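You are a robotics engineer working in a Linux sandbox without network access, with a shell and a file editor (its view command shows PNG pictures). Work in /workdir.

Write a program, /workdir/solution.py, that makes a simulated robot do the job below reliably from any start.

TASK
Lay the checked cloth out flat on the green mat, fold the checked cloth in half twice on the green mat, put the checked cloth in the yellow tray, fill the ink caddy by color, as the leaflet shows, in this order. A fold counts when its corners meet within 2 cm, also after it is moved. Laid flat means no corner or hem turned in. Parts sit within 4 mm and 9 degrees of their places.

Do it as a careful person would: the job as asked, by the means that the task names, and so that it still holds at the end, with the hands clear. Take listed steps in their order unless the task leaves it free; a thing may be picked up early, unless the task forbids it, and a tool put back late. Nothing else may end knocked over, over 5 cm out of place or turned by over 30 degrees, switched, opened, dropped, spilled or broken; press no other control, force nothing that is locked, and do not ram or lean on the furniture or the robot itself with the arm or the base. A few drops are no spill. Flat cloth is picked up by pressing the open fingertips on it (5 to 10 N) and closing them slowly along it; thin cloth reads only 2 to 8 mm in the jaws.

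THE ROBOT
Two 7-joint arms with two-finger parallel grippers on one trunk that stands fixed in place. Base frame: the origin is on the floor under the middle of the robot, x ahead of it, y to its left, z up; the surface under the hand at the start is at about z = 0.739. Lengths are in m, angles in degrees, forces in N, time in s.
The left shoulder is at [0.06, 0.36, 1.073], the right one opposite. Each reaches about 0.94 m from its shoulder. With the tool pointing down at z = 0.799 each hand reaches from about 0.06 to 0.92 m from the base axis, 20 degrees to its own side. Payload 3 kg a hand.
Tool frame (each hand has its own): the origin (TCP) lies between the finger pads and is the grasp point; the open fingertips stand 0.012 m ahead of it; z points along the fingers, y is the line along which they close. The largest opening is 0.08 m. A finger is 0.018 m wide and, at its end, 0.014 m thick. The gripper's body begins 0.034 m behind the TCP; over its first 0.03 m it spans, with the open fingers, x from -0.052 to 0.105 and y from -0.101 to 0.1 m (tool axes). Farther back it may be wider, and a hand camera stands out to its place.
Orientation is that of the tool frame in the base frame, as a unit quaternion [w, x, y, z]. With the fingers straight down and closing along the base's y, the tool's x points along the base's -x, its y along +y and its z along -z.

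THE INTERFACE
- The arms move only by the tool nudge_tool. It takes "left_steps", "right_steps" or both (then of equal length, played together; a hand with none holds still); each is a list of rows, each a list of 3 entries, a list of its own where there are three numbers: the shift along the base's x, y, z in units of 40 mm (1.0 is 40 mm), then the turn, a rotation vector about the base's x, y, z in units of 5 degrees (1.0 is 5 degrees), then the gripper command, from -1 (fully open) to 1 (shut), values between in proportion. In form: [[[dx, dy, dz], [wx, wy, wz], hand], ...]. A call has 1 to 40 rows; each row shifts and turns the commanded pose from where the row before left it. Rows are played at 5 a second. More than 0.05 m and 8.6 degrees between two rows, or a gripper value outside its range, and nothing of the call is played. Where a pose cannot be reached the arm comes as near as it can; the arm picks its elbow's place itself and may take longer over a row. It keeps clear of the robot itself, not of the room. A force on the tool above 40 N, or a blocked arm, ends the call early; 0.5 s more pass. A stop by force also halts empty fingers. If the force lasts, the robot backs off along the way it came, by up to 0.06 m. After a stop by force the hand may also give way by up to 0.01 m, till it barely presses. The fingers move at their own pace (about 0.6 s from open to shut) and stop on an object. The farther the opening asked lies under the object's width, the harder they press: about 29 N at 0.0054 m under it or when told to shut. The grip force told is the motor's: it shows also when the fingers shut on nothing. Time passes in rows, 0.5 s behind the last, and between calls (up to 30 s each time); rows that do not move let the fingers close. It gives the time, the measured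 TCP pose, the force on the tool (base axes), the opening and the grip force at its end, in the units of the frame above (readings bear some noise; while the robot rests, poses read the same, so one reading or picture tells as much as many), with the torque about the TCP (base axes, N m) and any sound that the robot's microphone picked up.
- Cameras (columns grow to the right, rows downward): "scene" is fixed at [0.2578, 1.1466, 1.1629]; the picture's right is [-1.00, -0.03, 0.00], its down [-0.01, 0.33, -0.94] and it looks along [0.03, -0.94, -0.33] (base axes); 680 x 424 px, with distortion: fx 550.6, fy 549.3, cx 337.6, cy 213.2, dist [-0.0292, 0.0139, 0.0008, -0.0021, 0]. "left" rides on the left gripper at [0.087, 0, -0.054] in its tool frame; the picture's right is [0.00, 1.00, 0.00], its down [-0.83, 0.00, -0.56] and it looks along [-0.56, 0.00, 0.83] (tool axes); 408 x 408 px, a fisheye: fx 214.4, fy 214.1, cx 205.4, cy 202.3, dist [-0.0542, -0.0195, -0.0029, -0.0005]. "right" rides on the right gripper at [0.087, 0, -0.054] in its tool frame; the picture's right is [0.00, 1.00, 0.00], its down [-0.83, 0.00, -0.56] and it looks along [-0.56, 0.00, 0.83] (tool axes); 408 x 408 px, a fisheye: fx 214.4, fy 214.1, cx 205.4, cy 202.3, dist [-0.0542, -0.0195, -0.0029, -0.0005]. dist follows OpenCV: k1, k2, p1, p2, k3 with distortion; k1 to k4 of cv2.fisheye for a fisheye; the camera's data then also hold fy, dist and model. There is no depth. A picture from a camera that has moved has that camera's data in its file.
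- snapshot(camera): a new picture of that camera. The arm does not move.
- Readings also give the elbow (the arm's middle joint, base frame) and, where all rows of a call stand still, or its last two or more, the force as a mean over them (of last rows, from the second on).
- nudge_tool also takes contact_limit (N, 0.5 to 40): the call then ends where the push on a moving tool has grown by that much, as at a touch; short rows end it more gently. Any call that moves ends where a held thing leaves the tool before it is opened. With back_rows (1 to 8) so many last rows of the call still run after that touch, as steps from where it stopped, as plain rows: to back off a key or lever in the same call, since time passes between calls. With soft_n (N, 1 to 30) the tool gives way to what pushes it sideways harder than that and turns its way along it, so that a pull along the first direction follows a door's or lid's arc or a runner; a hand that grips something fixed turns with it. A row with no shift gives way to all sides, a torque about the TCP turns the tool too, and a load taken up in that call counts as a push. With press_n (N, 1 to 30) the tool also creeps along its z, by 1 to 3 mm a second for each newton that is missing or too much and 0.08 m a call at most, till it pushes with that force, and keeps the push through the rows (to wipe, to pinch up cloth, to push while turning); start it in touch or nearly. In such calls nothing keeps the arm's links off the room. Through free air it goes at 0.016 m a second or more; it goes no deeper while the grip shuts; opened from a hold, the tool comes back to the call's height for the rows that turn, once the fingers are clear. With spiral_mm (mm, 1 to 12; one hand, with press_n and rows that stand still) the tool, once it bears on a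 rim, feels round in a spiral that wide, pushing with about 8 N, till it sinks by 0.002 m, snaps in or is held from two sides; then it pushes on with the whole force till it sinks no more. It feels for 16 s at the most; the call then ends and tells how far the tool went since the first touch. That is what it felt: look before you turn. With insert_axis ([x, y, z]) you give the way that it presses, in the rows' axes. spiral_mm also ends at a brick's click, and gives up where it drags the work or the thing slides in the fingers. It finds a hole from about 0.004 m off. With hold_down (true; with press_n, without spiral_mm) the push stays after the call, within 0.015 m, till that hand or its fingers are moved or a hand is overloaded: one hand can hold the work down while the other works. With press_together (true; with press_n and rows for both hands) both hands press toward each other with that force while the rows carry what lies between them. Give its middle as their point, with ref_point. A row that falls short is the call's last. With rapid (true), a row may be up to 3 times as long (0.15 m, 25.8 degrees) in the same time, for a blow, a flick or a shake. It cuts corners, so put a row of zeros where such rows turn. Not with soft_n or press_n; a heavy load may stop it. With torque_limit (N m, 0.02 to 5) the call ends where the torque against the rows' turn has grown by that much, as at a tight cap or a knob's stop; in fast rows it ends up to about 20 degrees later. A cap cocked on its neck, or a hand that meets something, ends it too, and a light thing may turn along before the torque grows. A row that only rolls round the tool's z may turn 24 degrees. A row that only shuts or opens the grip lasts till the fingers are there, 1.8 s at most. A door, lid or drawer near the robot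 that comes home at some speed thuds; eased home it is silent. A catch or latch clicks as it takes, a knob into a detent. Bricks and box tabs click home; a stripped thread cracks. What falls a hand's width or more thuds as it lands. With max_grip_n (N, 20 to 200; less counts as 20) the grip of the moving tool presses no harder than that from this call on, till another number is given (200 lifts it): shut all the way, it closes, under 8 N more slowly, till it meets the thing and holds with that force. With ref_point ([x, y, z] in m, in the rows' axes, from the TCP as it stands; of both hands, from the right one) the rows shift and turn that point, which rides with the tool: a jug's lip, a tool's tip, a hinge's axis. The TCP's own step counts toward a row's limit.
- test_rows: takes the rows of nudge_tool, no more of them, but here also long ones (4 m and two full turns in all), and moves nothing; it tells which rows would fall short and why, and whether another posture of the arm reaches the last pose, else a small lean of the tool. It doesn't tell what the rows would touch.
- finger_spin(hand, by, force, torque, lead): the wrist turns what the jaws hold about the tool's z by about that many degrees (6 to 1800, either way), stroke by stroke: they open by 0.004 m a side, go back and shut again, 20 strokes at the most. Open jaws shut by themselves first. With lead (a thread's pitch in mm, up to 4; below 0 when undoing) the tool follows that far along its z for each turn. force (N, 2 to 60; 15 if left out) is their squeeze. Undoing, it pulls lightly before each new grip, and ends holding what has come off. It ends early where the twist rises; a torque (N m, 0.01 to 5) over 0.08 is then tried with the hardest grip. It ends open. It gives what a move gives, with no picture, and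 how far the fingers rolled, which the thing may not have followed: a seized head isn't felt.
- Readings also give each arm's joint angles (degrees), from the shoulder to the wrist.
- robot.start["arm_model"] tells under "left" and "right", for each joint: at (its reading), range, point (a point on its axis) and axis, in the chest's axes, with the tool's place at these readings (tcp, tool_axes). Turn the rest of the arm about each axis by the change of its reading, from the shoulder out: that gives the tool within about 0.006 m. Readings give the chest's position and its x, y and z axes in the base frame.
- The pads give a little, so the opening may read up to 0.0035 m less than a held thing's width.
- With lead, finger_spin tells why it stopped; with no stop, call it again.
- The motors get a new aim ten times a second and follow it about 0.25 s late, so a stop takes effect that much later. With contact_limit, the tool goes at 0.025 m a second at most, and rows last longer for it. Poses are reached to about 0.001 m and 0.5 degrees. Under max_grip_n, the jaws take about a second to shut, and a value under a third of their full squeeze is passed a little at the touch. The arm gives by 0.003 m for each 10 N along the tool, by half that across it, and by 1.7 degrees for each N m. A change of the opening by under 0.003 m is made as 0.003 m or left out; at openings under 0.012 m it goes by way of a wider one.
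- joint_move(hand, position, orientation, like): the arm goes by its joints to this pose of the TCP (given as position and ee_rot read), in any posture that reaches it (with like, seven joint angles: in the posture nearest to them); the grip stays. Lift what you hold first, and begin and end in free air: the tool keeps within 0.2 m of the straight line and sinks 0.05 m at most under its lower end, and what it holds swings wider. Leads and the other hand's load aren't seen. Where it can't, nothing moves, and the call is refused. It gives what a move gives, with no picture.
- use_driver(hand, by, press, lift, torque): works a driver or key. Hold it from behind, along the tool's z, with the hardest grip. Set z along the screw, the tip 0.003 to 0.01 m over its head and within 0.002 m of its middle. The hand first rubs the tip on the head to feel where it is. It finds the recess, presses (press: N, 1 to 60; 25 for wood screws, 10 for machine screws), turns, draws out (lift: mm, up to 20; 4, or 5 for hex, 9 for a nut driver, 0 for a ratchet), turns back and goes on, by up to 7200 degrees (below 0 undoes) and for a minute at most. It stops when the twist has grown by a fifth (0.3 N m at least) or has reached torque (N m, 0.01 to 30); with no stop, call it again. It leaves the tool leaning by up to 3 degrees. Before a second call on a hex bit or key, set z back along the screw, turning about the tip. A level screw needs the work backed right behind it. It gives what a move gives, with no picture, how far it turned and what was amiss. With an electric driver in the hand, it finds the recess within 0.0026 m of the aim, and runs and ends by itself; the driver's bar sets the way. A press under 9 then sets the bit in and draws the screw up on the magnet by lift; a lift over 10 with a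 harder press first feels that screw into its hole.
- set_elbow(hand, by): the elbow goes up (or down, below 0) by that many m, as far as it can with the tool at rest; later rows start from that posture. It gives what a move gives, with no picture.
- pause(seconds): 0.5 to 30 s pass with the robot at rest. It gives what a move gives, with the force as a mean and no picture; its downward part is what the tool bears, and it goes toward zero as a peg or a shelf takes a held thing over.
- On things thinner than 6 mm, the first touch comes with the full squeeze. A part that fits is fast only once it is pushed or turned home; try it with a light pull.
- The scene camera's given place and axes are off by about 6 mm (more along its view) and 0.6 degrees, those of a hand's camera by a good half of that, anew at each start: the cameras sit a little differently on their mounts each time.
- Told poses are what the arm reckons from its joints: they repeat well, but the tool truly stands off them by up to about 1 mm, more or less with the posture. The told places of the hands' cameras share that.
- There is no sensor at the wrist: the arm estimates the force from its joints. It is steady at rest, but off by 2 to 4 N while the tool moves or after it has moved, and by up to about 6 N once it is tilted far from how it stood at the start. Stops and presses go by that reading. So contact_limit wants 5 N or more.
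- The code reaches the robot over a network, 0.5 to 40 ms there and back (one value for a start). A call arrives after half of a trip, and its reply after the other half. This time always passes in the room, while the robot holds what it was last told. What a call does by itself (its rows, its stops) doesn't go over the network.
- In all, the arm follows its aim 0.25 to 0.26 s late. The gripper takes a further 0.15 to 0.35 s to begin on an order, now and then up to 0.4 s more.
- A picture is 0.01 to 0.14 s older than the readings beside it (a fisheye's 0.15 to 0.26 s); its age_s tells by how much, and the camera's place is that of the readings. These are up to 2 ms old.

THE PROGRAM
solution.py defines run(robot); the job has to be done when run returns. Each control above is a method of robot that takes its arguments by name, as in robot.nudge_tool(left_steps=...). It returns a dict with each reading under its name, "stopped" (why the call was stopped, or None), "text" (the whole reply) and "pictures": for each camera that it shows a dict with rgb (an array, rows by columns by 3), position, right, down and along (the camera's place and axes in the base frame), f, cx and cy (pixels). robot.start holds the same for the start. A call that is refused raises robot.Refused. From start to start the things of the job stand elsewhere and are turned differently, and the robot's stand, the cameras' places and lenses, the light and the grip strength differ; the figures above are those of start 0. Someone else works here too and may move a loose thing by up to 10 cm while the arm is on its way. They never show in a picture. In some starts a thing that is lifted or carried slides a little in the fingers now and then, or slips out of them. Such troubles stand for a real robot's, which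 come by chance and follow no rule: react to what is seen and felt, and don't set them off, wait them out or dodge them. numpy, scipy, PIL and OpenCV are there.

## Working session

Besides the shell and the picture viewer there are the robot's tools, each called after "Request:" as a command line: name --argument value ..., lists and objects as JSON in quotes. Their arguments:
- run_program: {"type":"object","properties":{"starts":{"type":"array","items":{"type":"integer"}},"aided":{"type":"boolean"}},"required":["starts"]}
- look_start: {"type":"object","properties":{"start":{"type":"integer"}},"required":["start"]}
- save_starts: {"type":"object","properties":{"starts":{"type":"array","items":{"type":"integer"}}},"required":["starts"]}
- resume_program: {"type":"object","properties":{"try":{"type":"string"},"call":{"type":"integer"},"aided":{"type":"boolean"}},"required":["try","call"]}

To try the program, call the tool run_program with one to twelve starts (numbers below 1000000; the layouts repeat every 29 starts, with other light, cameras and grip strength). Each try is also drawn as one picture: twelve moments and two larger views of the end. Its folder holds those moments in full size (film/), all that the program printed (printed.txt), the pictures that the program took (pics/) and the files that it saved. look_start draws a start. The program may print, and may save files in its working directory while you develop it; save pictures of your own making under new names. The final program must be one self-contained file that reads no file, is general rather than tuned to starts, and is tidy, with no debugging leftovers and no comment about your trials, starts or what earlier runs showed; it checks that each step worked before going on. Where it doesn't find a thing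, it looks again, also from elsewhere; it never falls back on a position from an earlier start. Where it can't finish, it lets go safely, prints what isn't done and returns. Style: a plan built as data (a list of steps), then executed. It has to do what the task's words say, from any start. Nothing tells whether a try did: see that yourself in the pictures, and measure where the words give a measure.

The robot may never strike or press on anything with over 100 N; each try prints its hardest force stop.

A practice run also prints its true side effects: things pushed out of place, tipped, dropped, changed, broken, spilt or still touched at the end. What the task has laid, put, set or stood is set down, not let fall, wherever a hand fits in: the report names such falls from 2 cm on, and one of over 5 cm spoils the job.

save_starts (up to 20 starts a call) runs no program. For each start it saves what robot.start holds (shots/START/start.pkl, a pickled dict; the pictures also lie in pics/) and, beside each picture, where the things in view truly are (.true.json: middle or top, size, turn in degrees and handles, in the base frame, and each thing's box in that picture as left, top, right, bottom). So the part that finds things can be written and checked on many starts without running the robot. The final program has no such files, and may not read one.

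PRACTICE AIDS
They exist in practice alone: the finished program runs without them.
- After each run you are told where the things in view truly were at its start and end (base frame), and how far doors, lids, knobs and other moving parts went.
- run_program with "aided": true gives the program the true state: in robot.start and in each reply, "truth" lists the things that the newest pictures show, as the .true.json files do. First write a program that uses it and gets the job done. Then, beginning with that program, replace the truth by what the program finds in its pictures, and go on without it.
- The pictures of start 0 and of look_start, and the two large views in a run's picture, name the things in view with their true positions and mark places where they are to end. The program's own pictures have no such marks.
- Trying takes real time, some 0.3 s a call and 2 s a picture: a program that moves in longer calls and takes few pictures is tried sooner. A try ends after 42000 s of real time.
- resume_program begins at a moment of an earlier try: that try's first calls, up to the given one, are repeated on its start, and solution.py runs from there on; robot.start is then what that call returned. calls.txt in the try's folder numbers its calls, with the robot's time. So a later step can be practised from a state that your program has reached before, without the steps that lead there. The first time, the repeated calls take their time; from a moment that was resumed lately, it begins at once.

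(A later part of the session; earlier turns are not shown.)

```bash
cd /workdir && cat src/80_caddy.py
```

```text
# ---------------------------------------------------------------- filling the caddy

def hand_clearance(pose, opening, points, floor):
    """How far the fingers and the gripper's body stay from the points, and the body from the floor."""
    x, y, z = pose.r.inv().apply(points - pose.p).T
    low, high = BODY_CORNERS.min(0), BODY_CORNERS.max(0)
    thickness = np.clip(FINGER_THICKNESS + 0.33 * (FINGERTIP - z), FINGER_THICKNESS, 0.027)
    fingers = np.maximum.reduce([np.abs(x) - 0.0105, np.abs(y) - opening / 2 - thickness, z - FINGERTIP + 0.008])
    body = np.maximum.reduce([low[0] - x, x - high[0], np.abs(y) - high[1], z - high[2]])
    return min(fingers.min(), body.min(), pose.p[2] + pose.r.apply(BODY_CORNERS)[:, 2].min() - floor)


class Caddy:
    """Knows where the caddy and its parts are."""
    EXPECTED = ((0.1, -0.33), (0.02, -0.22), (0.02, -0.45), (0.1, 0.0), (-0.1, -0.33), (0.1, -0.55))
    SEARCH_ROUNDS = (((-0.07, 0.0), (-0.19, 0.075), (-0.19, -0.075)),
                     ((-0.2, -0.2), (-0.05, -0.17), (0.06, -0.08), (0.06, 0.08), (-0.05, 0.17), (-0.2, 0.2)),
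                     ((-0.2, 0.33), (-0.03, 0.31), (-0.25, 0.0), (-0.03, -0.31), (-0.2, -0.33)))

    def __init__(self, table):
        self.table, self.arms = table, table.arms
        self.parts = [Part(kind, colour) for kind in KINDS for colour in range(len(COLOURS))]
        self.seated = []
        self.hand = self.rect = self.palette = None

    @property
    def top(self):
        return self.table.z + CADDY_HEIGHT

    def loose(self):
        return [part for part in self.parts if part not in self.seated]

    def others(self, part=None):
        return [other for other in self.parts if other is not part and other.pose]

    def seat_of(self, part):
        return Pose(at(self.rect.world(part.pocket), self.top - POCKET_DEPTH + part.kind.height / 2), turn(UP, self.rect.yaw))

    def floor_at(self, xy):
        if self.rect.inset(xy) > 0:
            return self.top
        return self.table.mat_z if self.table.mat.inset(xy) > 0 else self.table.z

    def obstacles(self, part):
        """Points on the other parts, on the caddy and on a slope behind it, where the leaflet stands."""
        slope = Grid(Rect(np.array([0.2, 0.2]), np.array([0.2, 0.7]), 0.0), 0.015).xy.reshape(-1, 2)
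        return np.concatenate([at(Grid(self.rect, 0.006).xy.reshape(-1, 2), self.top),
                               at(self.rect.world(slope), self.table.z + LEAFLET_SLOPE * (slope[:, 0] - 0.1)),
                               *(other.surface() for other in self.others(part))])

    def view(self):
        return View(self.arms.picture(self.hand), self.palette)

    def look_at(self, local, height=0.2):
        return View(self.table.look_at(self.hand, self.rect.world(local), height, self.table.mat.yaw), self.palette)

    def follow(self, view):
        """Corrects the caddy's place by a view; tells whether the caddy is still about where it was."""
        rect, share = view.expect(WOOD, self.others()).fit_caddy(self.rect, self.top)
        if share < 0.3:
            return False
        self.rect = rect
        for part in self.seated:
            part.pose = self.seat_of(part)
        return True

    def find(self):
        table = self.table
        spots = ([self.rect.centre] if self.rect else []) + list(table.mat.world(self.EXPECTED))
        for spot in spots:
            hand = self.hand or table.nearer_hand(spot)
            picture = table.look_at(hand, spot, 0.22, table.mat.yaw)
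            found = rough_caddy(table, picture)
            if found:
                self.hand, self.rect = hand, found[0]
                self.palette = found[1] if self.palette is None else self.palette
                if self.follow(View(picture, self.palette)):
                    return
        raise Trouble("the caddy is not to be seen")

    def fit_camera(self):
        """Turns the hand over the caddy, and corrects the camera's mount so that all its views agree."""
        arms, hand = self.arms, self.hand
        pictures, corners = [], []
        for swing, ahead, height in ((-55, 0.0, 0.1), (0, 0.09, 0.15), (0, 0.02, 0.1), (55, 0.0, 0.1), (120, 0.0, 0.11)):
            yaw = self.rect.yaw - swing * SIDE[hand]
            pose = Pose(at(self.rect.centre + ahead * heading(yaw), self.table.z + height), facing(yaw))
            view = View(self.table.look_from(hand, pose), self.palette).expect(WOOD)
            z, rect, share = max(((z, *view.fit_caddy(self.rect, z)) for z in self.top + np.arange(-3, 4) * 0.0015),
                                 key=lambda fit: fit[2])
            if share > 0.3:
                pictures.append(view.picture)
                corners.append(view.picture.pixels(at(rect.world(self.rect.local(self.rect.corners()) * 0.6), z)))

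        def misses(v):
            rect = Rect(self.rect.centre + v[:2] / 100, CADDY_SIZE * 0.6, self.rect.yaw + 3 * v[2])
            for picture in pictures:
                picture.remount(v[3:] * MOUNT_SPREAD)
            return np.r_[np.ravel([picture.pixels(at(rect.corners(), self.top)) for picture in pictures]) - np.ravel(corners), 0.8 * v]

        if len(pictures) >= 4:
            arms.mount[hand] = least_squares(misses, np.zeros(9), loss="soft_l1").x[3:] * MOUNT_SPREAD

    def candidates(self, views, colour):
        """The spots where a part of this colour may be."""
        spots = []
        for xy in np.concatenate([view.blots(colour, self.table.z + 0.025) for view in views]):
            if self.table.mat.local(xy)[0] < 0.22 and all(np.linalg.norm(xy - spot) > 0.015 for spot in spots):
                spots.append(xy)
        return spots

    def identify(self, views, fallen, least_outline):
        """Gives each part whose place is unknown the pose that the views bear out best, if any."""
        for view in views:
            view.expect_bare(self.table, self.rect, self.others())
        offers = []
        for part in (part for part in self.parts if part.pose is None):
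            turns = part.kind.standing() + (part.kind.fallen() if fallen else [])
            for xy in self.candidates(views, part.colour):
                near = sorted(views, key=lambda view: np.linalg.norm(view.picture.eye[:2] - xy))[:3]
                floors = {self.floor_at(xy + shift) for shift in 0.012 * heading(np.arange(0, 360, 90)).T}
                for floor in floors:
                    match = best_match(near, part, turns, xy, floor, 0.025 if fallen else 0.018, COARSE)
                    if match.paint > 0.1 and match.outline > 0.3:
                        offers.append((part, refined(near, part, match, floor, COARSE)))
        for part, match in sorted(offers, key=lambda offer: -offer[1].paint - offer[1].outline):
            taken = any(np.linalg.norm((other.pose.p - match.pose.p)[:2]) < 0.021 for other in self.others())
            if part.pose is None and not taken and match.paint > 0.15 and match.outline > least_outline:
                part.pose = match.pose

    def find_parts(self):
        """Finds all parts that are not in their pockets: where they were last, then farther and farther about the caddy."""
        last_seen = []
        for part in self.loose():
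            if part.pose and all(np.linalg.norm(self.rect.local(part.pose.p) - spot) > 0.07 for spot in last_seen):
                last_seen += list(self.rect.local(part.pose.p) + [[0.02, 0.045], [0.02, -0.045]])
            part.pose = None
        views = []
        for spots in filter(len, (last_seen, *self.SEARCH_ROUNDS)):
            views += [self.look_at(local) for local in spots]
            for fallen, least_outline in ((False, 0.48), (True, 0.55)):
                self.identify(views, fallen, least_outline)
                if all(part.pose for part in self.parts):
                    return
        self.identify(views, fallen=True, least_outline=0.38)

    def confirm_loose(self, part):
        """Corrects the part's place by a close look; tells whether it is still there."""
        views = [self.view().expect_bare(self.table, self.rect, self.others(part))]
        floor = part.pose.p[2] - part.kind.rest_height(part.pose.r)
        match = best_match(views, part, [part.pose.r], part.pose.p[:2], floor, 0.005, COARSE)
        match = refined(views, part, match, floor, FINE)
        if match.score < 0.42:
            return False
        part.pose = match.pose
        return True

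    def confirm_seated(self, part, views):
        seat = self.seat_of(part)
        for view in views:
            view.expect_bare(self.table, self.rect, self.others(part))
        match = best_match(views, part, [seat.r], seat.p[:2], self.top - POCKET_DEPTH, 0.0045, FINE)
        return match.outline + 0.15 * match.paint > (0.55 if part.kind.square else 0.3)

    def note_seated(self, part):
        """Counts the part as seated; tells whether a look from where the hand is bears that out."""
        self.seated.append(part)
        part.pose = self.seat_of(part)
        view = self.view()
        return self.follow(view) and self.confirm_seated(part, [view])

    def inspect(self):
        """Finds the caddy anew, and goes on counting as seated only the parts that are seen in their pockets."""
        self.find()
        if self.seated:
            views = [self.look_at((-0.07, aside), 0.18) for aside in (0.035, -0.035)]
            self.seated = [part for part in self.seated if self.confirm_seated(part, views)]

    def take_stock(self):
        self.inspect()
        if self.loose():
            self.find_parts()


@dataclass
class Transfer:
    """A way to move a part: the pose to take it in, and the hand's orientation as it is put down."""
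    part: Part
    pick: Pose
    r: Rotation
    strain: float
    spot: np.ndarray = None


class Filler:
    """The step of the job that puts the parts into the caddy."""
    LEANS = (0, 7, -7, 14, -14, 21, -22, -30, -40, -50)
    HOVER = 0.1
    SLACK = 0.014

    def __init__(self, table):
        self.table, self.arms, self.caddy = table, table.arms, Caddy(table)
        self.transfer = None

    @property
    def hand(self):
        return self.caddy.hand

    def over(self, pose):
        return pose.raised(max(self.table.z + self.HOVER - pose.p[2], 0.055))

    def grip_width(self, part):
        return part.kind.width if part.kind.square else part.kind.width_at(part.kind.grip)

    def strain(self, pose, opening, obstacles):
        """How awkward a pose is for the hand; infinite where it cannot be had."""
        clearance = hand_clearance(pose, opening, obstacles, self.table.z)
        if clearance < 0.0015 or self.arms.reserve(self.hand, pose, self.over(pose)) < 0.008:
            return np.inf
        return (max(1 - clearance / 0.012, 0) * 2 + np.hypot(*pose.r.apply(UP)[:2]) * 3
                + (wrap(pose.yaw - self.caddy.rect.yaw) / 150) ** 2)

    def picks(self, part):
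        """The poses that the part can be taken in, each with its strain."""
        kind, obstacles = part.kind, self.caddy.obstacles(part)
        floor = part.pose.p[2] - kind.rest_height(part.pose.r)
        if kind.square:
            yaws = [angle_of(axis) + flip for axis in part.pose.r.as_matrix().T[:2] if abs(axis[2]) < 0.2 for flip in (90, 270)]
        else:
            yaws = self.caddy.rect.yaw + np.arange(0, 360, 15) if part.upright else angle_of(part.axis) + np.array([0, 180])
        poses = []
        for r in (facing(yaw, lean) for yaw, lean in product(yaws, self.LEANS)):
            if kind.square and part.upright:
                poses.append(on_tips(part.pose.p, part.pose.p[2] + kind.grip - FINGERTIP, r))
            else:
                spot = part.pose.p + part.axis * (0.0 if kind.square else kind.grip)
                poses.append(Pose(at(spot, max(spot[2], on_tips(spot, floor + 0.002, r).p[2])), r))
        for higher in (0.0, 0.004, 0.008):
            options = [(pose.raised(higher), self.strain(pose.raised(higher), self.grip_width(part) + self.SLACK, obstacles))
                       for pose in poses]
            if any(strain < np.inf for _, strain in options) or kind.square:
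                break
        return [(pose, strain) for pose, strain in options if strain < np.inf]

    def holding_pose(self, part, pick, r, xy, floor):
        """The hand's pose, turned to r, when the part taken at pick rests on the floor at xy."""
        swing = r * pick.r.inv()
        return Pose(at(xy, floor + part.kind.rest_height(swing * part.pose.r)) + swing.apply(pick.p - part.pose.p), r)

    def into_pocket(self, part):
        """The easiest transfer of the part straight into its pocket, or None."""
        caddy, obstacles, options = self.caddy, self.caddy.obstacles(part), []
        for pick, strain in self.picks(part) if part.upright else ():
            for swing in (0, 90, -90, 180) if part.kind.square else (0, 20, -20, 45, -45):
                r = turn(UP, caddy.rect.yaw + swing - pick.yaw) * pick.r
                place = self.holding_pose(part, pick, r, caddy.rect.world(part.pocket), caddy.top - POCKET_DEPTH)
                options.append(Transfer(part, pick, r, strain + self.strain(place, self.grip_width(part) + 0.006, obstacles)))
        return min((option for option in options if option.strain < np.inf), key=lambda option: option.strain, default=None)

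    def free_spot(self, part):
        """A spot of the mat with room about it, near the part and at an easy distance for the arm."""
        mat = self.table.mat
        spots = Grid(Rect(mat.centre, mat.size - [0.17, 0.1], mat.yaw), 0.02).xy.reshape(-1, 2)
        room = np.minimum(cKDTree(self.caddy.obstacles(part)[:, :2]).query(spots)[0], 0.14)
        return spots[np.argmin(np.abs(np.linalg.norm(spots - self.arms.shoulder[self.hand][:2], axis=1) - 0.52)
                               + 0.3 * np.linalg.norm(spots - part.pose.p[:2], axis=1) - 3 * room)]

    def onto_mat(self, part):
        """The easiest transfer of the part to the mat, or None. A fallen part is raised there, or laid ready for that."""
        obstacles, spot, options = self.caddy.obstacles(part), self.free_spot(part), []
        bearing = self.arms.bearing(self.hand, spot)
        picks = sorted(self.picks(part), key=lambda option: option[1])
        for pick, strain in picks[:1] if part.upright else picks:
            for swing, lean in product((0, 60, -60, 120, 180), [None] if part.upright else range(-56, 31, 4)):
                yaw = bearing - swing * SIDE[self.hand]
                r = turn(UP, yaw - pick.yaw) * pick.r if lean is None else facing(yaw, lean)
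                axis = (r * pick.r.inv()).apply(part.axis)
                tilt = np.degrees(np.arccos(np.clip(axis[2], -1, 1)))
                amiss = tilt if tilt < max(part.tilt - 65, 20) else 200 + abs(tilt - 90) + 60 * axis[:2] @ heading(bearing)
                place = self.holding_pose(part, pick, r, spot, self.table.mat_z)
                options.append(Transfer(part, pick, r, strain + amiss / 2 + self.strain(place, 0.05, obstacles), spot))
        return min((option for option in options if option.strain < np.inf), key=lambda option: option.strain, default=None)

    def next_transfer(self):
        """The next move: fallen parts are stood up, then the kinds go in in the leaflet's order, past what is in the way."""
        loose = self.caddy.loose()
        known = [part for part in loose if part.pose]
        due = [part for part in known if part.kind is loose[0].kind]
        if not due:
            raise Trouble(f"the {loose[0].name} is not to be seen")
        distance = {part: np.linalg.norm(part.pose.p - due[0].pose.p) for part in known}
        in_the_way = sorted((part for part in known if 0 < distance[part] < 0.13), key=distance.get)
        for way, parts in ((self.onto_mat, [part for part in known if not part.upright]), (self.into_pocket, due),
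                           (self.onto_mat, due), *((self.onto_mat, [part]) for part in in_the_way)):
            options = [option for option in map(way, parts) if option]
            if options:
                return min(options, key=lambda option: option.strain)
        raise Trouble(f"the fingers find no way to the {due[0].name}")

    def check_hold(self, part):
        if abs(self.arms.opening(self.hand) - self.grip_width(part)) > 0.0065:
            raise Trouble(f"the {part.name} is not in the fingers")

    def take(self, transfer):
        """Takes the part after a close look, and makes the transfer's pick the pose that it was taken in."""
        arms, hand, part = self.arms, self.hand, transfer.part
        self.table.make_room(hand, part.pose.p)
        self.table.travel({hand: self.over(transfer.pick)}, self.grip_width(part) + self.SLACK, self.HOVER)
        seen = part.pose
        if not self.caddy.confirm_loose(part):
            raise Trouble(f"the {part.name} is no longer where it was")
        swing = turn(UP, (part.pose.r * seen.r.inv()).as_rotvec(degrees=True)[2])
        pick = transfer.pick.turned(swing, seen.p).shifted(at(part.pose.p - seen.p, 0))
        arms.move({hand: self.over(pick).raised(-0.01)}, 0.05, within=0.0015)
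        if arms.touch_down(hand, pick, 7.0, 0.025):
            raise Trouble(f"the fingers met something beside the {part.name}")
        arms.set_opening([hand], 0.0)
        transfer.pick = arms.pose(hand)
        closing = transfer.pick.r.apply([0, 1, 0])
        part.pose = part.pose.shifted(closing * (closing @ (transfer.pick.p - part.pose.p)))
        self.check_hold(part)

    def carry(self, transfer, goal):
        """Takes the held part to the hand's goal, just high enough over what stands on the way."""
        arms, hand, part = self.arms, self.hand, transfer.part
        start, obstacles = arms.pose(hand), self.caddy.obstacles(part)
        beside = cKDTree(np.linspace(start.p[:2], goal.p[:2], 40)).query(obstacles[:, :2])[0]
        hanging = transfer.pick.p[2] - part.pose.p[2] + (part.kind.height / 2 if part.upright else part.kind.radius)
        z = max(obstacles[beside < 0.032, 2].max(initial=self.table.mat_z) + hanging + 0.015,
                obstacles[beside < 0.05, 2].max(initial=self.table.mat_z) + FINGERTIP + 0.012, start.p[2], goal.p[2])
        self.table.make_room(hand, goal.p)
        self.table.travel({hand: goal}, clearance=z - self.table.z, speed=0.15)
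        self.check_hold(part)

    def let_go(self, wider):
        arms, hand = self.arms, self.hand
        arms.set_opening([hand], arms.opening(hand) + wider)
        arms.move({hand: self.over(arms.pose(hand))}, 0.1)

    def set_down(self, transfer):
        """Sets the held part on the mat, where it settles on its foot if it is upright enough."""
        spot = self.free_spot(transfer.part) if transfer.spot is None else transfer.spot
        place = self.holding_pose(transfer.part, transfer.pick, transfer.r, spot, self.table.mat_z)
        self.carry(transfer, place.raised(0.025))
        self.arms.touch_down(self.hand, place.raised(-0.003), 5.0)
        transfer.part.pose = transfer.part.pose.shifted(at(spot - transfer.part.pose.p[:2], 0))
        self.let_go(0.02)

    def insert(self, transfer):
        """Lowers the held part into its pocket, feeling for it if need be; tells whether it went in."""
        arms, hand, caddy, part = self.arms, self.hand, self.caddy, transfer.part
        yaw = caddy.rect.yaw

        def place():
            r = turn(UP, caddy.rect.yaw - yaw) * transfer.r
            return self.holding_pose(part, transfer.pick, r, caddy.rect.world(part.pocket), caddy.top - POCKET_DEPTH)

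        def sunk():
            return arms.pose(hand).p[2] < place().p[2] + 0.0025

        self.carry(transfer, place().raised(POCKET_DEPTH + 0.035))
        if not caddy.follow(caddy.view()):
            caddy.find()
            self.carry(transfer, place().raised(POCKET_DEPTH + 0.035))
        arms.move({hand: place().raised(POCKET_DEPTH + 0.015)}, 0.05, within=0.001)
        arms.touch_down(hand, place().raised(-0.001), 6.0)
        if not sunk():
            arms.play({hand: [(arms.pose(hand), 0.0)] * 3}, press_n=8, spiral_mm=6, insert_axis=[0, 0, -1])
        self.check_hold(part)
        return sunk()

    def move(self, transfer):
        """Does a transfer; tells whether the part went into its pocket."""
        self.transfer = transfer
        self.take(transfer)
        if transfer.spot is not None or not self.insert(transfer):
            self.set_down(transfer)
            return False
        self.let_go(0.007)
        return True

    def release(self):
        """Sets down on the mat the part that the fingers still hold, if any, and opens them."""
        if self.hand is None or self.arms.asked_opening[self.hand]:
            return
        lifted = self.arms.pose(self.hand).gap(self.transfer.pick)[0] > 0.005
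        if lifted and self.arms.opening(self.hand) > 0.004:
            self.set_down(self.transfer)
        else:
            self.let_go(0.02)

    def fill(self):
        caddy = self.caddy
        if caddy.rect is None:
            caddy.find()
            caddy.fit_camera()
        caddy.take_stock()
        for _ in range(2 * len(caddy.parts)):
            if not caddy.loose():
                return
            transfer = self.next_transfer()
            if not (self.move(transfer) and caddy.note_seated(transfer.part)):
                caddy.take_stock()

    def is_filled(self):
        self.caddy.inspect()
        return not self.caddy.loose()
```

```bash
cd /workdir && cat exp/dev.py exp/devc.py exp/devp.py exp/e47.py exp/e52.py exp/e54.py exp/devh.py exp/e50.py exp/devs.py exp/e58.py; cat tools/fs.sh tools/lg.sh tools/hv.sh
```

```text
# ---- development hooks
import pickle, os, time, sys, traceback
_T0 = time.time(); _N = [0]; TRUTH = {}
np.set_printoptions(precision=4, suppress=True, linewidth=200)
def log(*a):
    with open('log.txt', 'a') as f: print(*a, file=f)
_picture = Arms.picture
def _pic(self, hand):
    o = self.robot.snapshot(camera=hand)
    for t in o.get('truth') or []: TRUTH.setdefault(t['name'], {}).update(t)
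    p = Picture(o["pictures"][hand], self.pose(hand), self.opening(hand), self.mount[hand])
    names = [f.name for f in traceback.extract_stack()[:-1] if f.filename == __file__ or 'solution' in f.filename]
    names = [n for n in names if n not in ('run', 'look_at', 'look_from', '<listcomp>', '<lambda>', '_w')]
    _N[0] += 1; p.number = _N[0]
    pickle.dump(dict(o, tool=(p.tool.p, p.tool.r.as_quat()), opening=p.opening, mount=self.mount[hand], clock=self.state['clock'], table=getattr(self, 'tab', None) and self.tab.mat and (self.tab.mat.centre, self.tab.mat.size, self.tab.mat.yaw, self.tab.mat_z)),
                open('snap%03d_%s_%s.pkl' % (_N[0], hand[0], '.'.join(names[-2:])), 'wb'))
    return p
Arms.picture = _pic
_play = Arms.play
def _pl(self, tracks, **k):
    s = _play(self, tracks, **k)
    extra = [l for l in self.state['text'].split('\n') if not l.startswith(('stops so far', 'left_', 'right_', 'chest', 'clock', 'left joints', 'right joints'))]
    with open('moves.txt', 'a') as f:
        print('%.1f' % self.state['clock'], '%.0f' % (time.time() - _T0), '.'.join(x.name for x in traceback.extract_stack()[-5:-1]), k, *[(h, len(t), t[-1][0].p, self.pose(h).p, '%.1f' % self.pose(h).gap(t[-1][0])[1], self.opening(h), self.state[h + '_gripper_force'], self.state[h + '_contact_force'], self.state[h + '_joint angles']) for h, t in tracks.items()], extra, file=f)
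    if extra and 'as much as was asked' not in extra[0] and not ('press_n' in k and 'left the tool' in extra[0]): log('   !! %.1f' % self.state['clock'], '.'.join(x.name for x in traceback.extract_stack()[-4:-1]), ' | '.join(extra)[:110])
    return s
Arms.play = _pl
_tinit = Table.__init__
def _ti(self, arms): _tinit(self, arms); arms.tab = self
Table.__init__ = _ti
_survey = Table.survey
def _sv(self):
    key = '/workdir/exp/cal_%s.pkl' % os.getcwd().split('start')[-1]
    if self.arms.robot.start.get('clock', 1) > 0:
        c, s, y, self.mat_z, self.arms.mount = pickle.load(open(key, 'rb')); self.mat = Rect(c, s, y); self.edge = -0.2045
        self.arms.asked_opening = {h: self.arms.opening(h) if self.arms.state[h + '_gripper_force'] < 2 else 0 for h in HANDS}
        return
    _survey(self)
    pickle.dump((self.mat.centre, self.mat.size, self.mat.yaw, self.mat_z, self.arms.mount), open(key, 'wb'))
    log('survey', self.mat, '%.4f' % self.mat_z, self.arms.mount, TRUTH.get('green mat'))
Table.survey = _sv
def true_cloth():
    return np.array(TRUTH['checked cloth']['own_corners']) if 'checked cloth' in TRUTH else None
def mm(v): return str((np.asarray(v) * 1000).round().astype(int).tolist()).replace(' ', '')
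def variant():
    k = int(open('/workdir/exp/k').read()); open('/workdir/exp/k', 'w').write(str(k + 1)); return k
def scene(a, tag='', focus=None, zoom=70, quietly=False):
    o = a.robot.snapshot(camera='scene')
    for t in o.get('truth') or []: TRUTH.setdefault(t['name'], {}).update(t)
    _N[0] += 1
    c = TRUTH.get('checked cloth')
    if focus is None and c: focus = np.array(c['centre']) + [0, 0, 0.02]
    pickle.dump(dict(o, focus=focus, zoom=zoom), open('snap%03d_s_%s.pkl' % (_N[0], tag), 'wb'))
    if c and tag and not quietly: log('  #%d %s' % (_N[0], tag), (true_cloth() * 1000).round().astype(int).tolist(), 'top', c['top_z'], 'open', c['lies_open'])
    return true_cloth()
def quiet(f):
    def _w(robot):
        try: f(robot)
        except Exception as e:
            open('crash.txt', 'w').write(traceback.format_exc()); print('CRASH', repr(e), [(x.name, x.lineno) for x in traceback.extract_tb(e.__traceback__)[-4:]])
    return _w
def fold_report():
    c = true_cloth() * 1000
    m, t = TRUTH['green mat'], TRUTH.get('yellow tray')
    ref = t if t and np.linalg.norm(c.mean(0)[:2] / 1000 - (t.get('centre') or t['top'])[:2]) < 0.14 else m
    c = np.c_[Rect(np.zeros(2), 0, wrap(ref['yaw'], 90)).local(c), c[:, 2]]
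    D = np.linalg.norm(c[:, None] - c, axis=-1); P = np.linalg.norm((c[:, None] - c)[..., :2], axis=-1)
    if D.max() < 90: return 'ALL4 %.0f ' % D.max() + mm((c[[2, 3, 0]] - c[1]) / 1000) + ' x%.0f' % c[0, 0]
    for pairs in (((0, 1), (3, 2)), ((0, 3), (1, 2))):
        if max(D[p] for p in pairs) < 90: return 'HALF ' + mm([(c[i] - c[j]) / 1000 for i, j in pairs])
    return 'sides ' + str([int(D[i, i - 1]) for i in range(4)])
def watch(cls, name, pic=True):
    f = getattr(cls, name)
    def _w(self, *a, **k):
        try: return f(self, *a, **k)
        finally:
            ar = self.arms
            aided = 'truth' in ar.robot.start
            if aided: scene(ar, name, quietly=True)
            log('%.0f' % ar.state['clock'], 'c%d' % _CALLS[0], '#%d' % _N[0], name, *[round(ar.opening(h) * 1000, 1) for h in HANDS if 0 < ar.opening(h) < 0.012], *([fold_report(), 'top %.0f' % (1000 * (TRUTH['checked cloth']['top_z'] - ar.tab.mat_z)), TRUTH['checked cloth']['lies_open']] if aided else []))
    setattr(cls, name, _w)
_CALLS = [0]
_ainit = Arms.__init__
class _Counted:
    def __init__(s, r): s._r = r
    def __getattr__(s, n):
        v = getattr(s._r, n)
        if n in ('start', 'Refused'): return v
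        _CALLS[0] += 1; return v
def _ai(self, robot): _ainit(self, _Counted(robot))
Arms.__init__ = _ai
_sinit = Sight.__init__
def _si(self, table, pictures, *a, **k):
    _sinit(self, table, pictures, *a, **k); r = self.rect
    log('   sight', [p.number for p in pictures], 'at', mm(table.mat.local(r.centre)), 'size', mm(r.size), 'yaw %.1f' % (r.yaw - table.mat.yaw), 'area %.2f' % (self.area / CLOTH_SIDE ** 2), 'gaps', mm(self.corner_gaps()))
Sight.__init__ = _si
_follow = Sight.follow
def _fo(self, frame, outline):
    m = _follow(self, frame, outline); log('   follow', mm(frame.local(m.world([0.15, 0])) - [0.15, 0]), '%.1f' % (m.yaw - frame.yaw)); return m
Sight.follow = _fo
for _n in ('pinch', 'unpleat', 'pat', 'slide', 'let_go'): watch(Fingers, _n)
watch(Fingers, 'take_overhang')
START = int(os.getcwd().split('start')[-1])
def closeup(t, xy, yaw, hand=None, h=0.022):
    a = t.arms; r = facing(yaw, 22)
    pose = on_tips(np.asarray(xy)[:2] + 0.005 * heading(yaw), t.mat_z + h, r)
    hand = hand or max(HANDS, key=lambda k: min(a.reserve(k, pose), 0.05) + 0.001 * SIDE[k])
    if a.reserve(hand, pose) < 0.01: return
    t.make_room(hand, xy); t.travel({hand: pose}, FULL_OPENING); a.picture(hand)
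PRESS=8
_ch=Cloth.choose_hold
def _c(self,*a):
    r=_ch(self,*a);log('   hold',r[0].hand,r[0].yaw,r[0].lean,'%.2f'%r[1],r[2]);return r
Cloth.choose_hold=_c
_to=Fingers.take_overhang
def _t(self,hold,*a):
    try: _to(self,hold,*a)
    finally: self.arms.picture(hold.hand);log('   tilt %.0f'%np.degrees(np.arccos(-self.arms.pose(hold.hand).r.apply(UP)[2])))
Fingers.take_overhang=_t
def rep(a,tag):
    scene(a,tag,quietly=True);log('%.0f'%a.state['clock'],'c%d'%_CALLS[0],'#%d'%_N[0],tag,fold_report(),'top %.0f'%(1000*(TRUTH['checked cloth']['top_z']-a.tab.mat_z)))
def d_press(t,f,xy,yaw,force,rows=10,opening=0.0,floor=None,to=None,hands=HANDS):
    a=t.arms; floor=t.mat_z if floor is None else floor
    hand,rs=t.stance([xy]+([to] if to is not None else []),[yaw],hands); r=rs[0]
    t.make_room(hand,xy)
    p={hand:on_tips(xy,floor,r)}
    f.hover(p,opening);f.land(p)
    s=a.pose(hand); d=at(to-xy,0) if to is not None else np.zeros(3)
    a.play({hand:[(Pose(s.p+d*k,r),opening) for k in np.r_[0,np.linspace(0,1,rows)]]},press_n=force,insert_axis=[0,0,-1])
    rep(a,'  down')
    a.lift([hand],0.04)
class _S:
    def smooth(self, start, end, floor, hands=HANDS):
        """Smooths the cloth from start to end, in strokes of one finger while the other holds it down."""
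        ahead, length = unit(end - start), np.linalg.norm(end - start) - FINGER_THICKNESS
        strokes = int(np.ceil(length / FULL_OPENING))
        stride = length / strokes
        spots = [start + ahead * (FINGER_THICKNESS / 2 + stride * k) for k in range(strokes)]
        hand, rs = self.table.stance([xy + ahead * stride / 4 for xy in spots], [angle_of(ahead) + 90], hands)
        self.table.make_room(hand, min(start, end, key=lambda xy: SIDE[hand] * xy[1]))
        for xy, r in zip(spots, rs):
            pose = {hand: on_tips(xy, floor, r)}
            self.hover(pose, 0.002, 0.09 if xy is spots[0] else 0.0)
            self.land(pose)
            self.arms.play({hand: [(self.arms.pose(hand).shifted(at(ahead, 0) * opening / 2), opening)
                                   for opening in np.linspace(0.01, stride, 9)]}, press_n=PRESS, insert_axis=[0, 0, -1])
            self.arms.lift([hand], self.HOVER)

Fingers.smooth=_S.smooth
# ---- parts hooks
def _tp(part):
    t = TRUTH.get(part.name.replace('refill', 'ink refill').replace('cube', 'ink cube'))
    return t
def _err(part):
    t = _tp(part)
    return (mm(part.pose.p - t['centre']) + (' tilt %d/%d' % (part.tilt, t['tilt']) if t['tilt'] + part.tilt > 3 else '')) if t and part.pose else '-' if part.pose else 'NONE'
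def after(cls, name, f):
    g = getattr(cls, name)
    def _w(self, *a, **k):
        r = g(self, *a, **k); f(self, r, *a); return r
    setattr(cls, name, _w)
_LM = [None]
_bm = best_match
def best_match(*a):
    _LM[0] = _bm(*a); return _LM[0]
_SH = [0]
after(View, 'fit_caddy', lambda s, r, *a: _SH.__setitem__(0, r[1]))
after(Caddy, 'fit_camera', lambda s, r: log('mount', (s.arms.mount[s.hand] * 1000).round(1)))
after(Caddy, 'find', lambda s, r: log('%.0f c%d caddy' % (s.arms.state['clock'], _CALLS[0]), mm(s.table.mat.local(s.rect.centre)), '%.2f' % _SH[0]))
after(Caddy, 'find_parts', lambda s, r: log('%.0f c%d #%d parts' % (s.arms.state['clock'], _CALLS[0], _N[0]), *[_err(p) for p in s.loose()]))
after(Caddy, 'confirm_loose', lambda s, r, p: log('%.0f c%d #%d' % (s.arms.state['clock'], _CALLS[0], _N[0]), p.name, r, _err(p), '%.2f %.2f' % (_LM[0].paint, _LM[0].outline), 'yaw %.0f lean %.0f' % (s.arms.pose(s.hand).yaw, np.degrees(np.arcsin(-s.arms.pose(s.hand).r.apply([1, 0, 0])[2])))))
after(Caddy, 'confirm_seated', lambda s, r, p, v: log('    seated', p.name, r, mm((_LM[0].pose.p - s.seat_of(p).p)[:2]), '%.2f' % _LM[0].outline, 'cad %.2f' % _SH[0]))
after(Filler, 'set_down', lambda s, r, *a: log('    set down'))
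_print=print
def print(*a,**k):
    if 'file' in k: return _print(*a,**k)
    log('>>',*a)
    if not a[0].startswith('Done'): _print(*a)
for _n in ('fold_again','stow'): watch(Cloth,_n)
_mp=make_plan
def make_plan(r):
    p=_mp(r)[:5]
    for s in p: s.attempts=1
    return p
_mp=make_plan
def make_plan(r):
    p=_mp(r)
    for s in p[1:5]: s.attempts=2
    return p
def loc(t):
    c=true_cloth();return mm(np.c_[t.mat.local(c),c[:,2]-t.mat_z])
def hrep(t,tag):
    scene(t.arms,tag,zoom=130,quietly=True);log('%.0f'%t.arms.state['clock'],'c%d'%_CALLS[0],'#%d'%_N[0],tag,loc(t),TRUTH['checked cloth']['lies_open'])
def inward_at(sight,tip):
    near=sight.grid.xy[sight.mask&(np.linalg.norm(sight.grid.xy-tip,axis=-1)<0.045)]
    return unit(near.mean(0)-tip)
def is_clear(t,pose):
    corners=pose.p+pose.r.apply(BODY_CORNERS);x,y=t.mat.local(corners).T;z=corners[:,2]-t.z
    return (x-z/LEAFLET_SLOPE).max()<0.185 and not np.any((y<-0.21)&(z<0.07))
class Sp:
    def __init__(s,c): s.c=c;s.t=c.table;s.a=c.arms;s.f=c.fingers
    def grip(s,hand,sight,tip,swings,W=0.05):
        t=s.t;inward=inward_at(sight,tip);spot=tip+(W/2+0.016)*inward
        if t.mat.local(tip)[0]<t.edge+0.003: return
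        for sw in swings:
            r=t.leaning(hand,[spot],angle_of(inward)+90*SIDE[hand]+sw)
            p=on_tips(spot,t.mat_z,r)
            if not t.shortfall(hand,[spot],r) and is_clear(t,p): log('   grip',hand,mm(t.mat.local(tip)),'inward %.0f'%angle_of(inward),sw);return p
    def take(s,hand,p,W=0.05):
        s.f.hover({hand:p},W,0.13);s.f.pinch({hand:p},W);s.a.picture(hand)
        return s.f.holding([hand])
    def take_tip(s,hand,look,pick):
        for W in (0.06,0.076):
            sight=Sight(s.t,[s.t.look_at(hand,*look)])
            if s.take(hand,s.grip(hand,sight,pick(sight.outline),(0,20,-20,40,-40,60,-60,180),W),W): return
        raise Trouble('missed')
    def stretch(s,x,h,yaw):
        t,a,f=s.t,s.a,s.f;lane=t.mat.shifted(s.c.HOME)
        span=np.linalg.norm(a.pose('left').p-a.pose('right').p)
        def pose(k,sp): return on_tips(lane.world([x,SIDE[k]*sp/2+0.03]),t.mat_z+h,facing(t.mat.yaw-SIDE[k]*yaw))
        a.lift(HANDS,0.1)
        f.draw({k:pose(k,span) for k in HANDS},0.15)
        hrep(t,'hang')
        st=a.glide({k:pose(k,0.4) for k in HANDS},0.025,contact_limit=6)
        sp=np.linalg.norm(a.pose('left').p-a.pose('right').p)
        log('   span %.3f %.3f'%(span,sp),bool(st),[a.state[k+'_contact_force'] for k in HANDS],[a.opening(k) for k in HANDS])
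        hrep(t,'stretched')
        return sp-0.012
    def spread(s,sight):
        t,a,f,c=s.t,s.a,s.f,s.c;mat=t.mat
        first='left' if mat.centre[1]>-0.05 else 'right';second=OTHER[first];sd=SIDE[first]
        order=np.argsort(-np.linalg.norm(sight.outline-sight.middle,axis=1))[::5]
        p=next(filter(None,(s.grip(first,sight,sight.outline[k],(0,180)) for k in order)))
        t.make_room(first,p.p);t.make_room(first,mat.world([0,0.08-0.22*sd]));s.take(first,p)
        a.lift([first],0.2)
        way=[a.within_reach(first,on_tips(mat.world([-0.05,0.09+sd*y]),t.mat_z+np.interp(y,[-0.24,0.14,0.2],[0.42,0.05,0.02]),facing(mat.yaw))) for y in np.linspace(-0.24,0.2,24)]
        f.draw({first:way[0]},0.15);hrep(t,'hang');f.carry({first:way});hrep(t,'laid1')
        s.take_tip(second,(mat.world([-0.05,0.09-0.17*sd]),0.25,mat.yaw),lambda o:o[np.linalg.norm(o-a.pose(first).p[:2],axis=1).argmax()])
        span=s.stretch(0.0,0.28,20)
        lane=mat.shifted([0,0.06])
        def lay(xs,hs,yaw,span):
            up={k:t.leaning(k,lane.world([[x,SIDE[k]*span/2] for x in xs]),mat.yaw-SIDE[k]*yaw) for k in HANDS}
            o=np.argsort(xs)
            ways={k:[on_tips(lane.world([x,SIDE[k]*span/2]),t.mat_z+np.interp(x,np.array(xs)[o],np.array(hs)[o]),up[k]) for x in np.linspace(xs[0],xs[-1],24)] for k in HANDS}
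            f.draw({k:w[0] for k,w in ways.items()});f.carry(ways)
        lay([0.11,-0.1,-0.16],[0.25,0.05,0.02],20,span);hrep(t,'laid2')
        f.let_go([first],-mat.axes[0])
        s.take_tip(first,(mat.world([0.03,0.06+0.08*sd]),0.25,mat.yaw-45*sd),lambda o:o[mat.local(o)[:,0].argmax()])
        span=s.stretch(-0.15,0.32,45)
        lane=mat.shifted(c.HOME)
        lay([-0.2,0.03,0.09],[0.28,0.04,0.015],45,span);hrep(t,'laid3')
        for k in HANDS: f.unpleat([k],heading(mat.yaw+45*SIDE[k]))
        hrep(t,'end')
_mr=Table.make_room
Table.make_room=lambda s,h,xy: None if not s.arms.asked_opening[OTHER[h]] else _mr(s,h,xy)
def run(robot):
    a=Arms(robot);t=Table(a);t.survey();t.edge=-0.2045;c=Cloth(t)
    Sp(c).spread(c.look([t.mat.world([-0.08,0.33])],0.3))
    s=c.look_at_mat()
def shape(t,tag):
    scene(t.arms,tag,zoom=110,quietly=True);c=true_cloth()*1000;D=np.linalg.norm(c[:,None]-c,axis=-1)
    log('%.0f'%t.arms.state['clock'],'c%d'%_CALLS[0],'#%d'%_N[0],tag,[int(D[i,i-1]) for i in range(4)],[int(D[0,2]),int(D[1,3])],'top %.0f'%(1000*(TRUTH['checked cloth']['top_z']-t.mat_z)),TRUTH['checked cloth']['lies_open'])
def stretch(c,spots,by,force=8):
    t,a,f=c.table,c.arms,c.fingers
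    out=unit(spots['left']-spots['right'])
    starts={h:on_tips(xy,t.mat_z,t.leaning(h,[xy],angle_of(-out*SIDE[h]))) for h,xy in spots.items()}
    t.travel({h:p.shifted(at(out*SIDE[h]*0.02,0.12)) for h,p in starts.items()})
    f.hover(starts,0.012);f.land(starts)
    st=a.play({h:[(Pose(a.pose(h).p+at(out*SIDE[h]*d,0),p.r),0.012) for d in np.r_[0,0,np.linspace(0,by/2,10),by/2,by/2]] for h,p in starts.items()},press_n=force)
    shape(t,'  pulled');log('   ',st,[a.state[h+'_contact_force'] for h in HANDS])
    a.lift(HANDS,0.03)
def push(self,sight):
        table, mat = self.table, self.table.mat
        hem=mat.local(sight.corners()[3])[1]
        start=mat.world([-0.09,max(hem+0.06,0.25)]);goal=mat.world([-0.09,0.222])
        hand,rs=table.stance([start,goal],[mat.yaw+90])
        table.make_room(hand,start)
        self.fingers.slide({hand:[on_tips(xy,table.z,r) for xy,r in zip((start,goal),rs)]},0.07)
def run(robot):
    a=Arms(robot);t=Table(a);t.survey();c=Cloth(t);mat=t.mat
    s=c.look([mat.world([-0.02,0.34])],0.3);hrep(t,'start')
    push(c,s);hrep(t,'pushed')
    s=c.look([mat.world([-0.06,0.25])],0.2)
#!/bin/bash
cd /workdir; for d in runs/$1*; do echo "${d#runs/}: $(grep -E "pat HALF|fold_again|stow|>> (Tr|Not)" $d/log.txt | grep -v '!!' | head -${2:-8} | sed -E 's/^[0-9]+ c[0-9]+ #[0-9]+ //; s/ALL4 //; s/ 0\.[0-9]+$//;s/pat HALF/H/;s/fold_again/Q/;s/stow/T/;s/ x[0-9-]+//;s/\],\[/ /g;s/\[\[/(/;s/\]\]/)/' | cut -c1-70 | paste -sd'|')"; done
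#!/bin/bash
cd /workdir; for d in runs/$1*; do echo == $d; grep -v ^survey $d/log.txt | grep -E "${2:-.}" | cut -c1-170; done
#!/bin/bash
cd /workdir/tools; rm -f ../v/a.png; python3 sn.py -s ${3:-300} -c ${4:-6} $(for d in ../runs/$1*; do echo ${d#../runs/},$(ls $d | grep ^snap | grep -E "$2" | cut -c5-7 | sed 's/^0*//' | paste -sd,),999; done)
```

```bash
cd /workdir && ls runs | tail -40 | tr '\n' ' '; ls tools; cat tools/sn.py; ls runs/111_start22; cat runs/111_start22/log.txt
```

```text
100_start8 101_start0 101_start1 101_start10 101_start12 101_start13 101_start21 101_start3 101_start7 101_start8 102_start0 102_start1 102_start10 102_start12 102_start21 102_start3 102_start7 102_start8 103_start4 104_start116 104_start117 104_start118 104_start119 104_start121 104_start123 104_start124 104_start125 104_start126 104_start127 104_start128 104_start130 105_start125 106_start4 107_start4 108_start4 109_start4 110_start27 111_start13 111_start22 111_start25 build.sh
c1.py
c10.py
c2.py
c3.py
c4.py
c5.py
c6.py
c7.py
c8.py
c9.py
common.py
cs.py
ed.py
f2.py
fm.py
fs.sh
h.py
h2.py
hv.sh
lg.sh
pv.py
sn.py
sol.py
st.sh
sv.sh
t1.py
t10.py
t11.py
t2.py
t3.py
t4.py
t5.py
t9.py
z1.py
z2.py
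z3.py
z4.py
zm.py
import sys
from common import *
# usage: sn.py [-s size] [-c cols] run[,n,n-m..] ...
args=sys.argv[1:];size=300;cols=4
while args[0].startswith('-'):
    if args[0]=='-s': size=int(args[1])
    if args[0]=='-c': cols=int(args[1])
    args=args[2:]
ims=[]
for run in args:
  run,*sel=run.split(',')
  S=set()
  for s in sel:
    a,*b=s.split('-');S|=set(range(int(a),int(b[0] if b else a)+1))
  for n,o in snaps(run):
    if S and int(n.split('_')[0]) not in S: continue
    im=pic(o)['rgb']
    if im.shape[1]>500:
        c=o.get('focus')
        if c is None: im=im[80:340,130:390]
        else:
            u,v=project(pic(o),c).astype(int);r=o.get('zoom',110);u=np.clip(u,r,680-r);v=np.clip(v,r,424-r);im=im[v-r:v+r,u-r:u+r]
    else: im=im[::-1,::-1]
    ims.append(lab(cv2.resize(im,(size,size),interpolation=cv2.INTER_AREA if im.shape[0]>size else cv2.INTER_CUBIC),n[:size//10]))
save('a',grid(ims,cols))
calls.txt
film
film.png
log.txt
moves.txt
pics
printed.txt
snap001_l_survey.find_mat.pkl
snap002_r_survey.find_mat.pkl
snap003_l__sv.survey.pkl
snap004_l__sv.survey.pkl
snap005_l__sv.survey.pkl
snap006_l__sv.survey.pkl
snap007_r__sv.survey.pkl
snap008_r__sv.survey.pkl
snap009_r__sv.survey.pkl
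snap010_r__sv.survey.pkl
snap011_l_survey.find_edge.pkl
snap012_l_look.pkl
snap013_s_start.pkl
snap014_s_slide.pkl
snap015_s_pushed.pkl
snap016_l_look.pkl
solution.py
survey Rect(centre=array([ 0.6377, -0.0067]), size=array([0.3684, 0.4084]), yaw=np.float64(-4.196670923891063)) 0.7461 {'left': array([-0.0024, -0.0023,  0.0021,  0.0026,  0.0035,  0.0043]), 'right': array([-0.0026,  0.0047, -0.0006, -0.0006, -0.0023, -0.0023])} {'name': 'green mat', 'top': [0.638, -0.007, 0.747], 'size': [0.41, 0.37], 'yaw': -94.0}
   sight [12] at [-77,380] size [216,294] yaw 0.1 area 0.71 gaps [3,3,4,2]
48 c32 #13 start [[-218,538,-63],[-216,237,-63],[31,233,0],[26,515,39]] 0.84
59 c39 #14 slide sides [250, 300, 251, 259] top 14 0.79
59 c40 #15 pushed [[-217,466,-68],[-213,165,-57],[28,207,2],[23,467,0]] 0.79
   sight [16] at [-78,320] size [214,269] yaw 1.1 area 0.63 gaps [3,37,1,1]
```

```bash
cd /workdir/tools && python3 sn.py -s 408 -c 4 111_start22,12,13,15,16 111_start13,12,13,15,16
```

```text
(no output)
```

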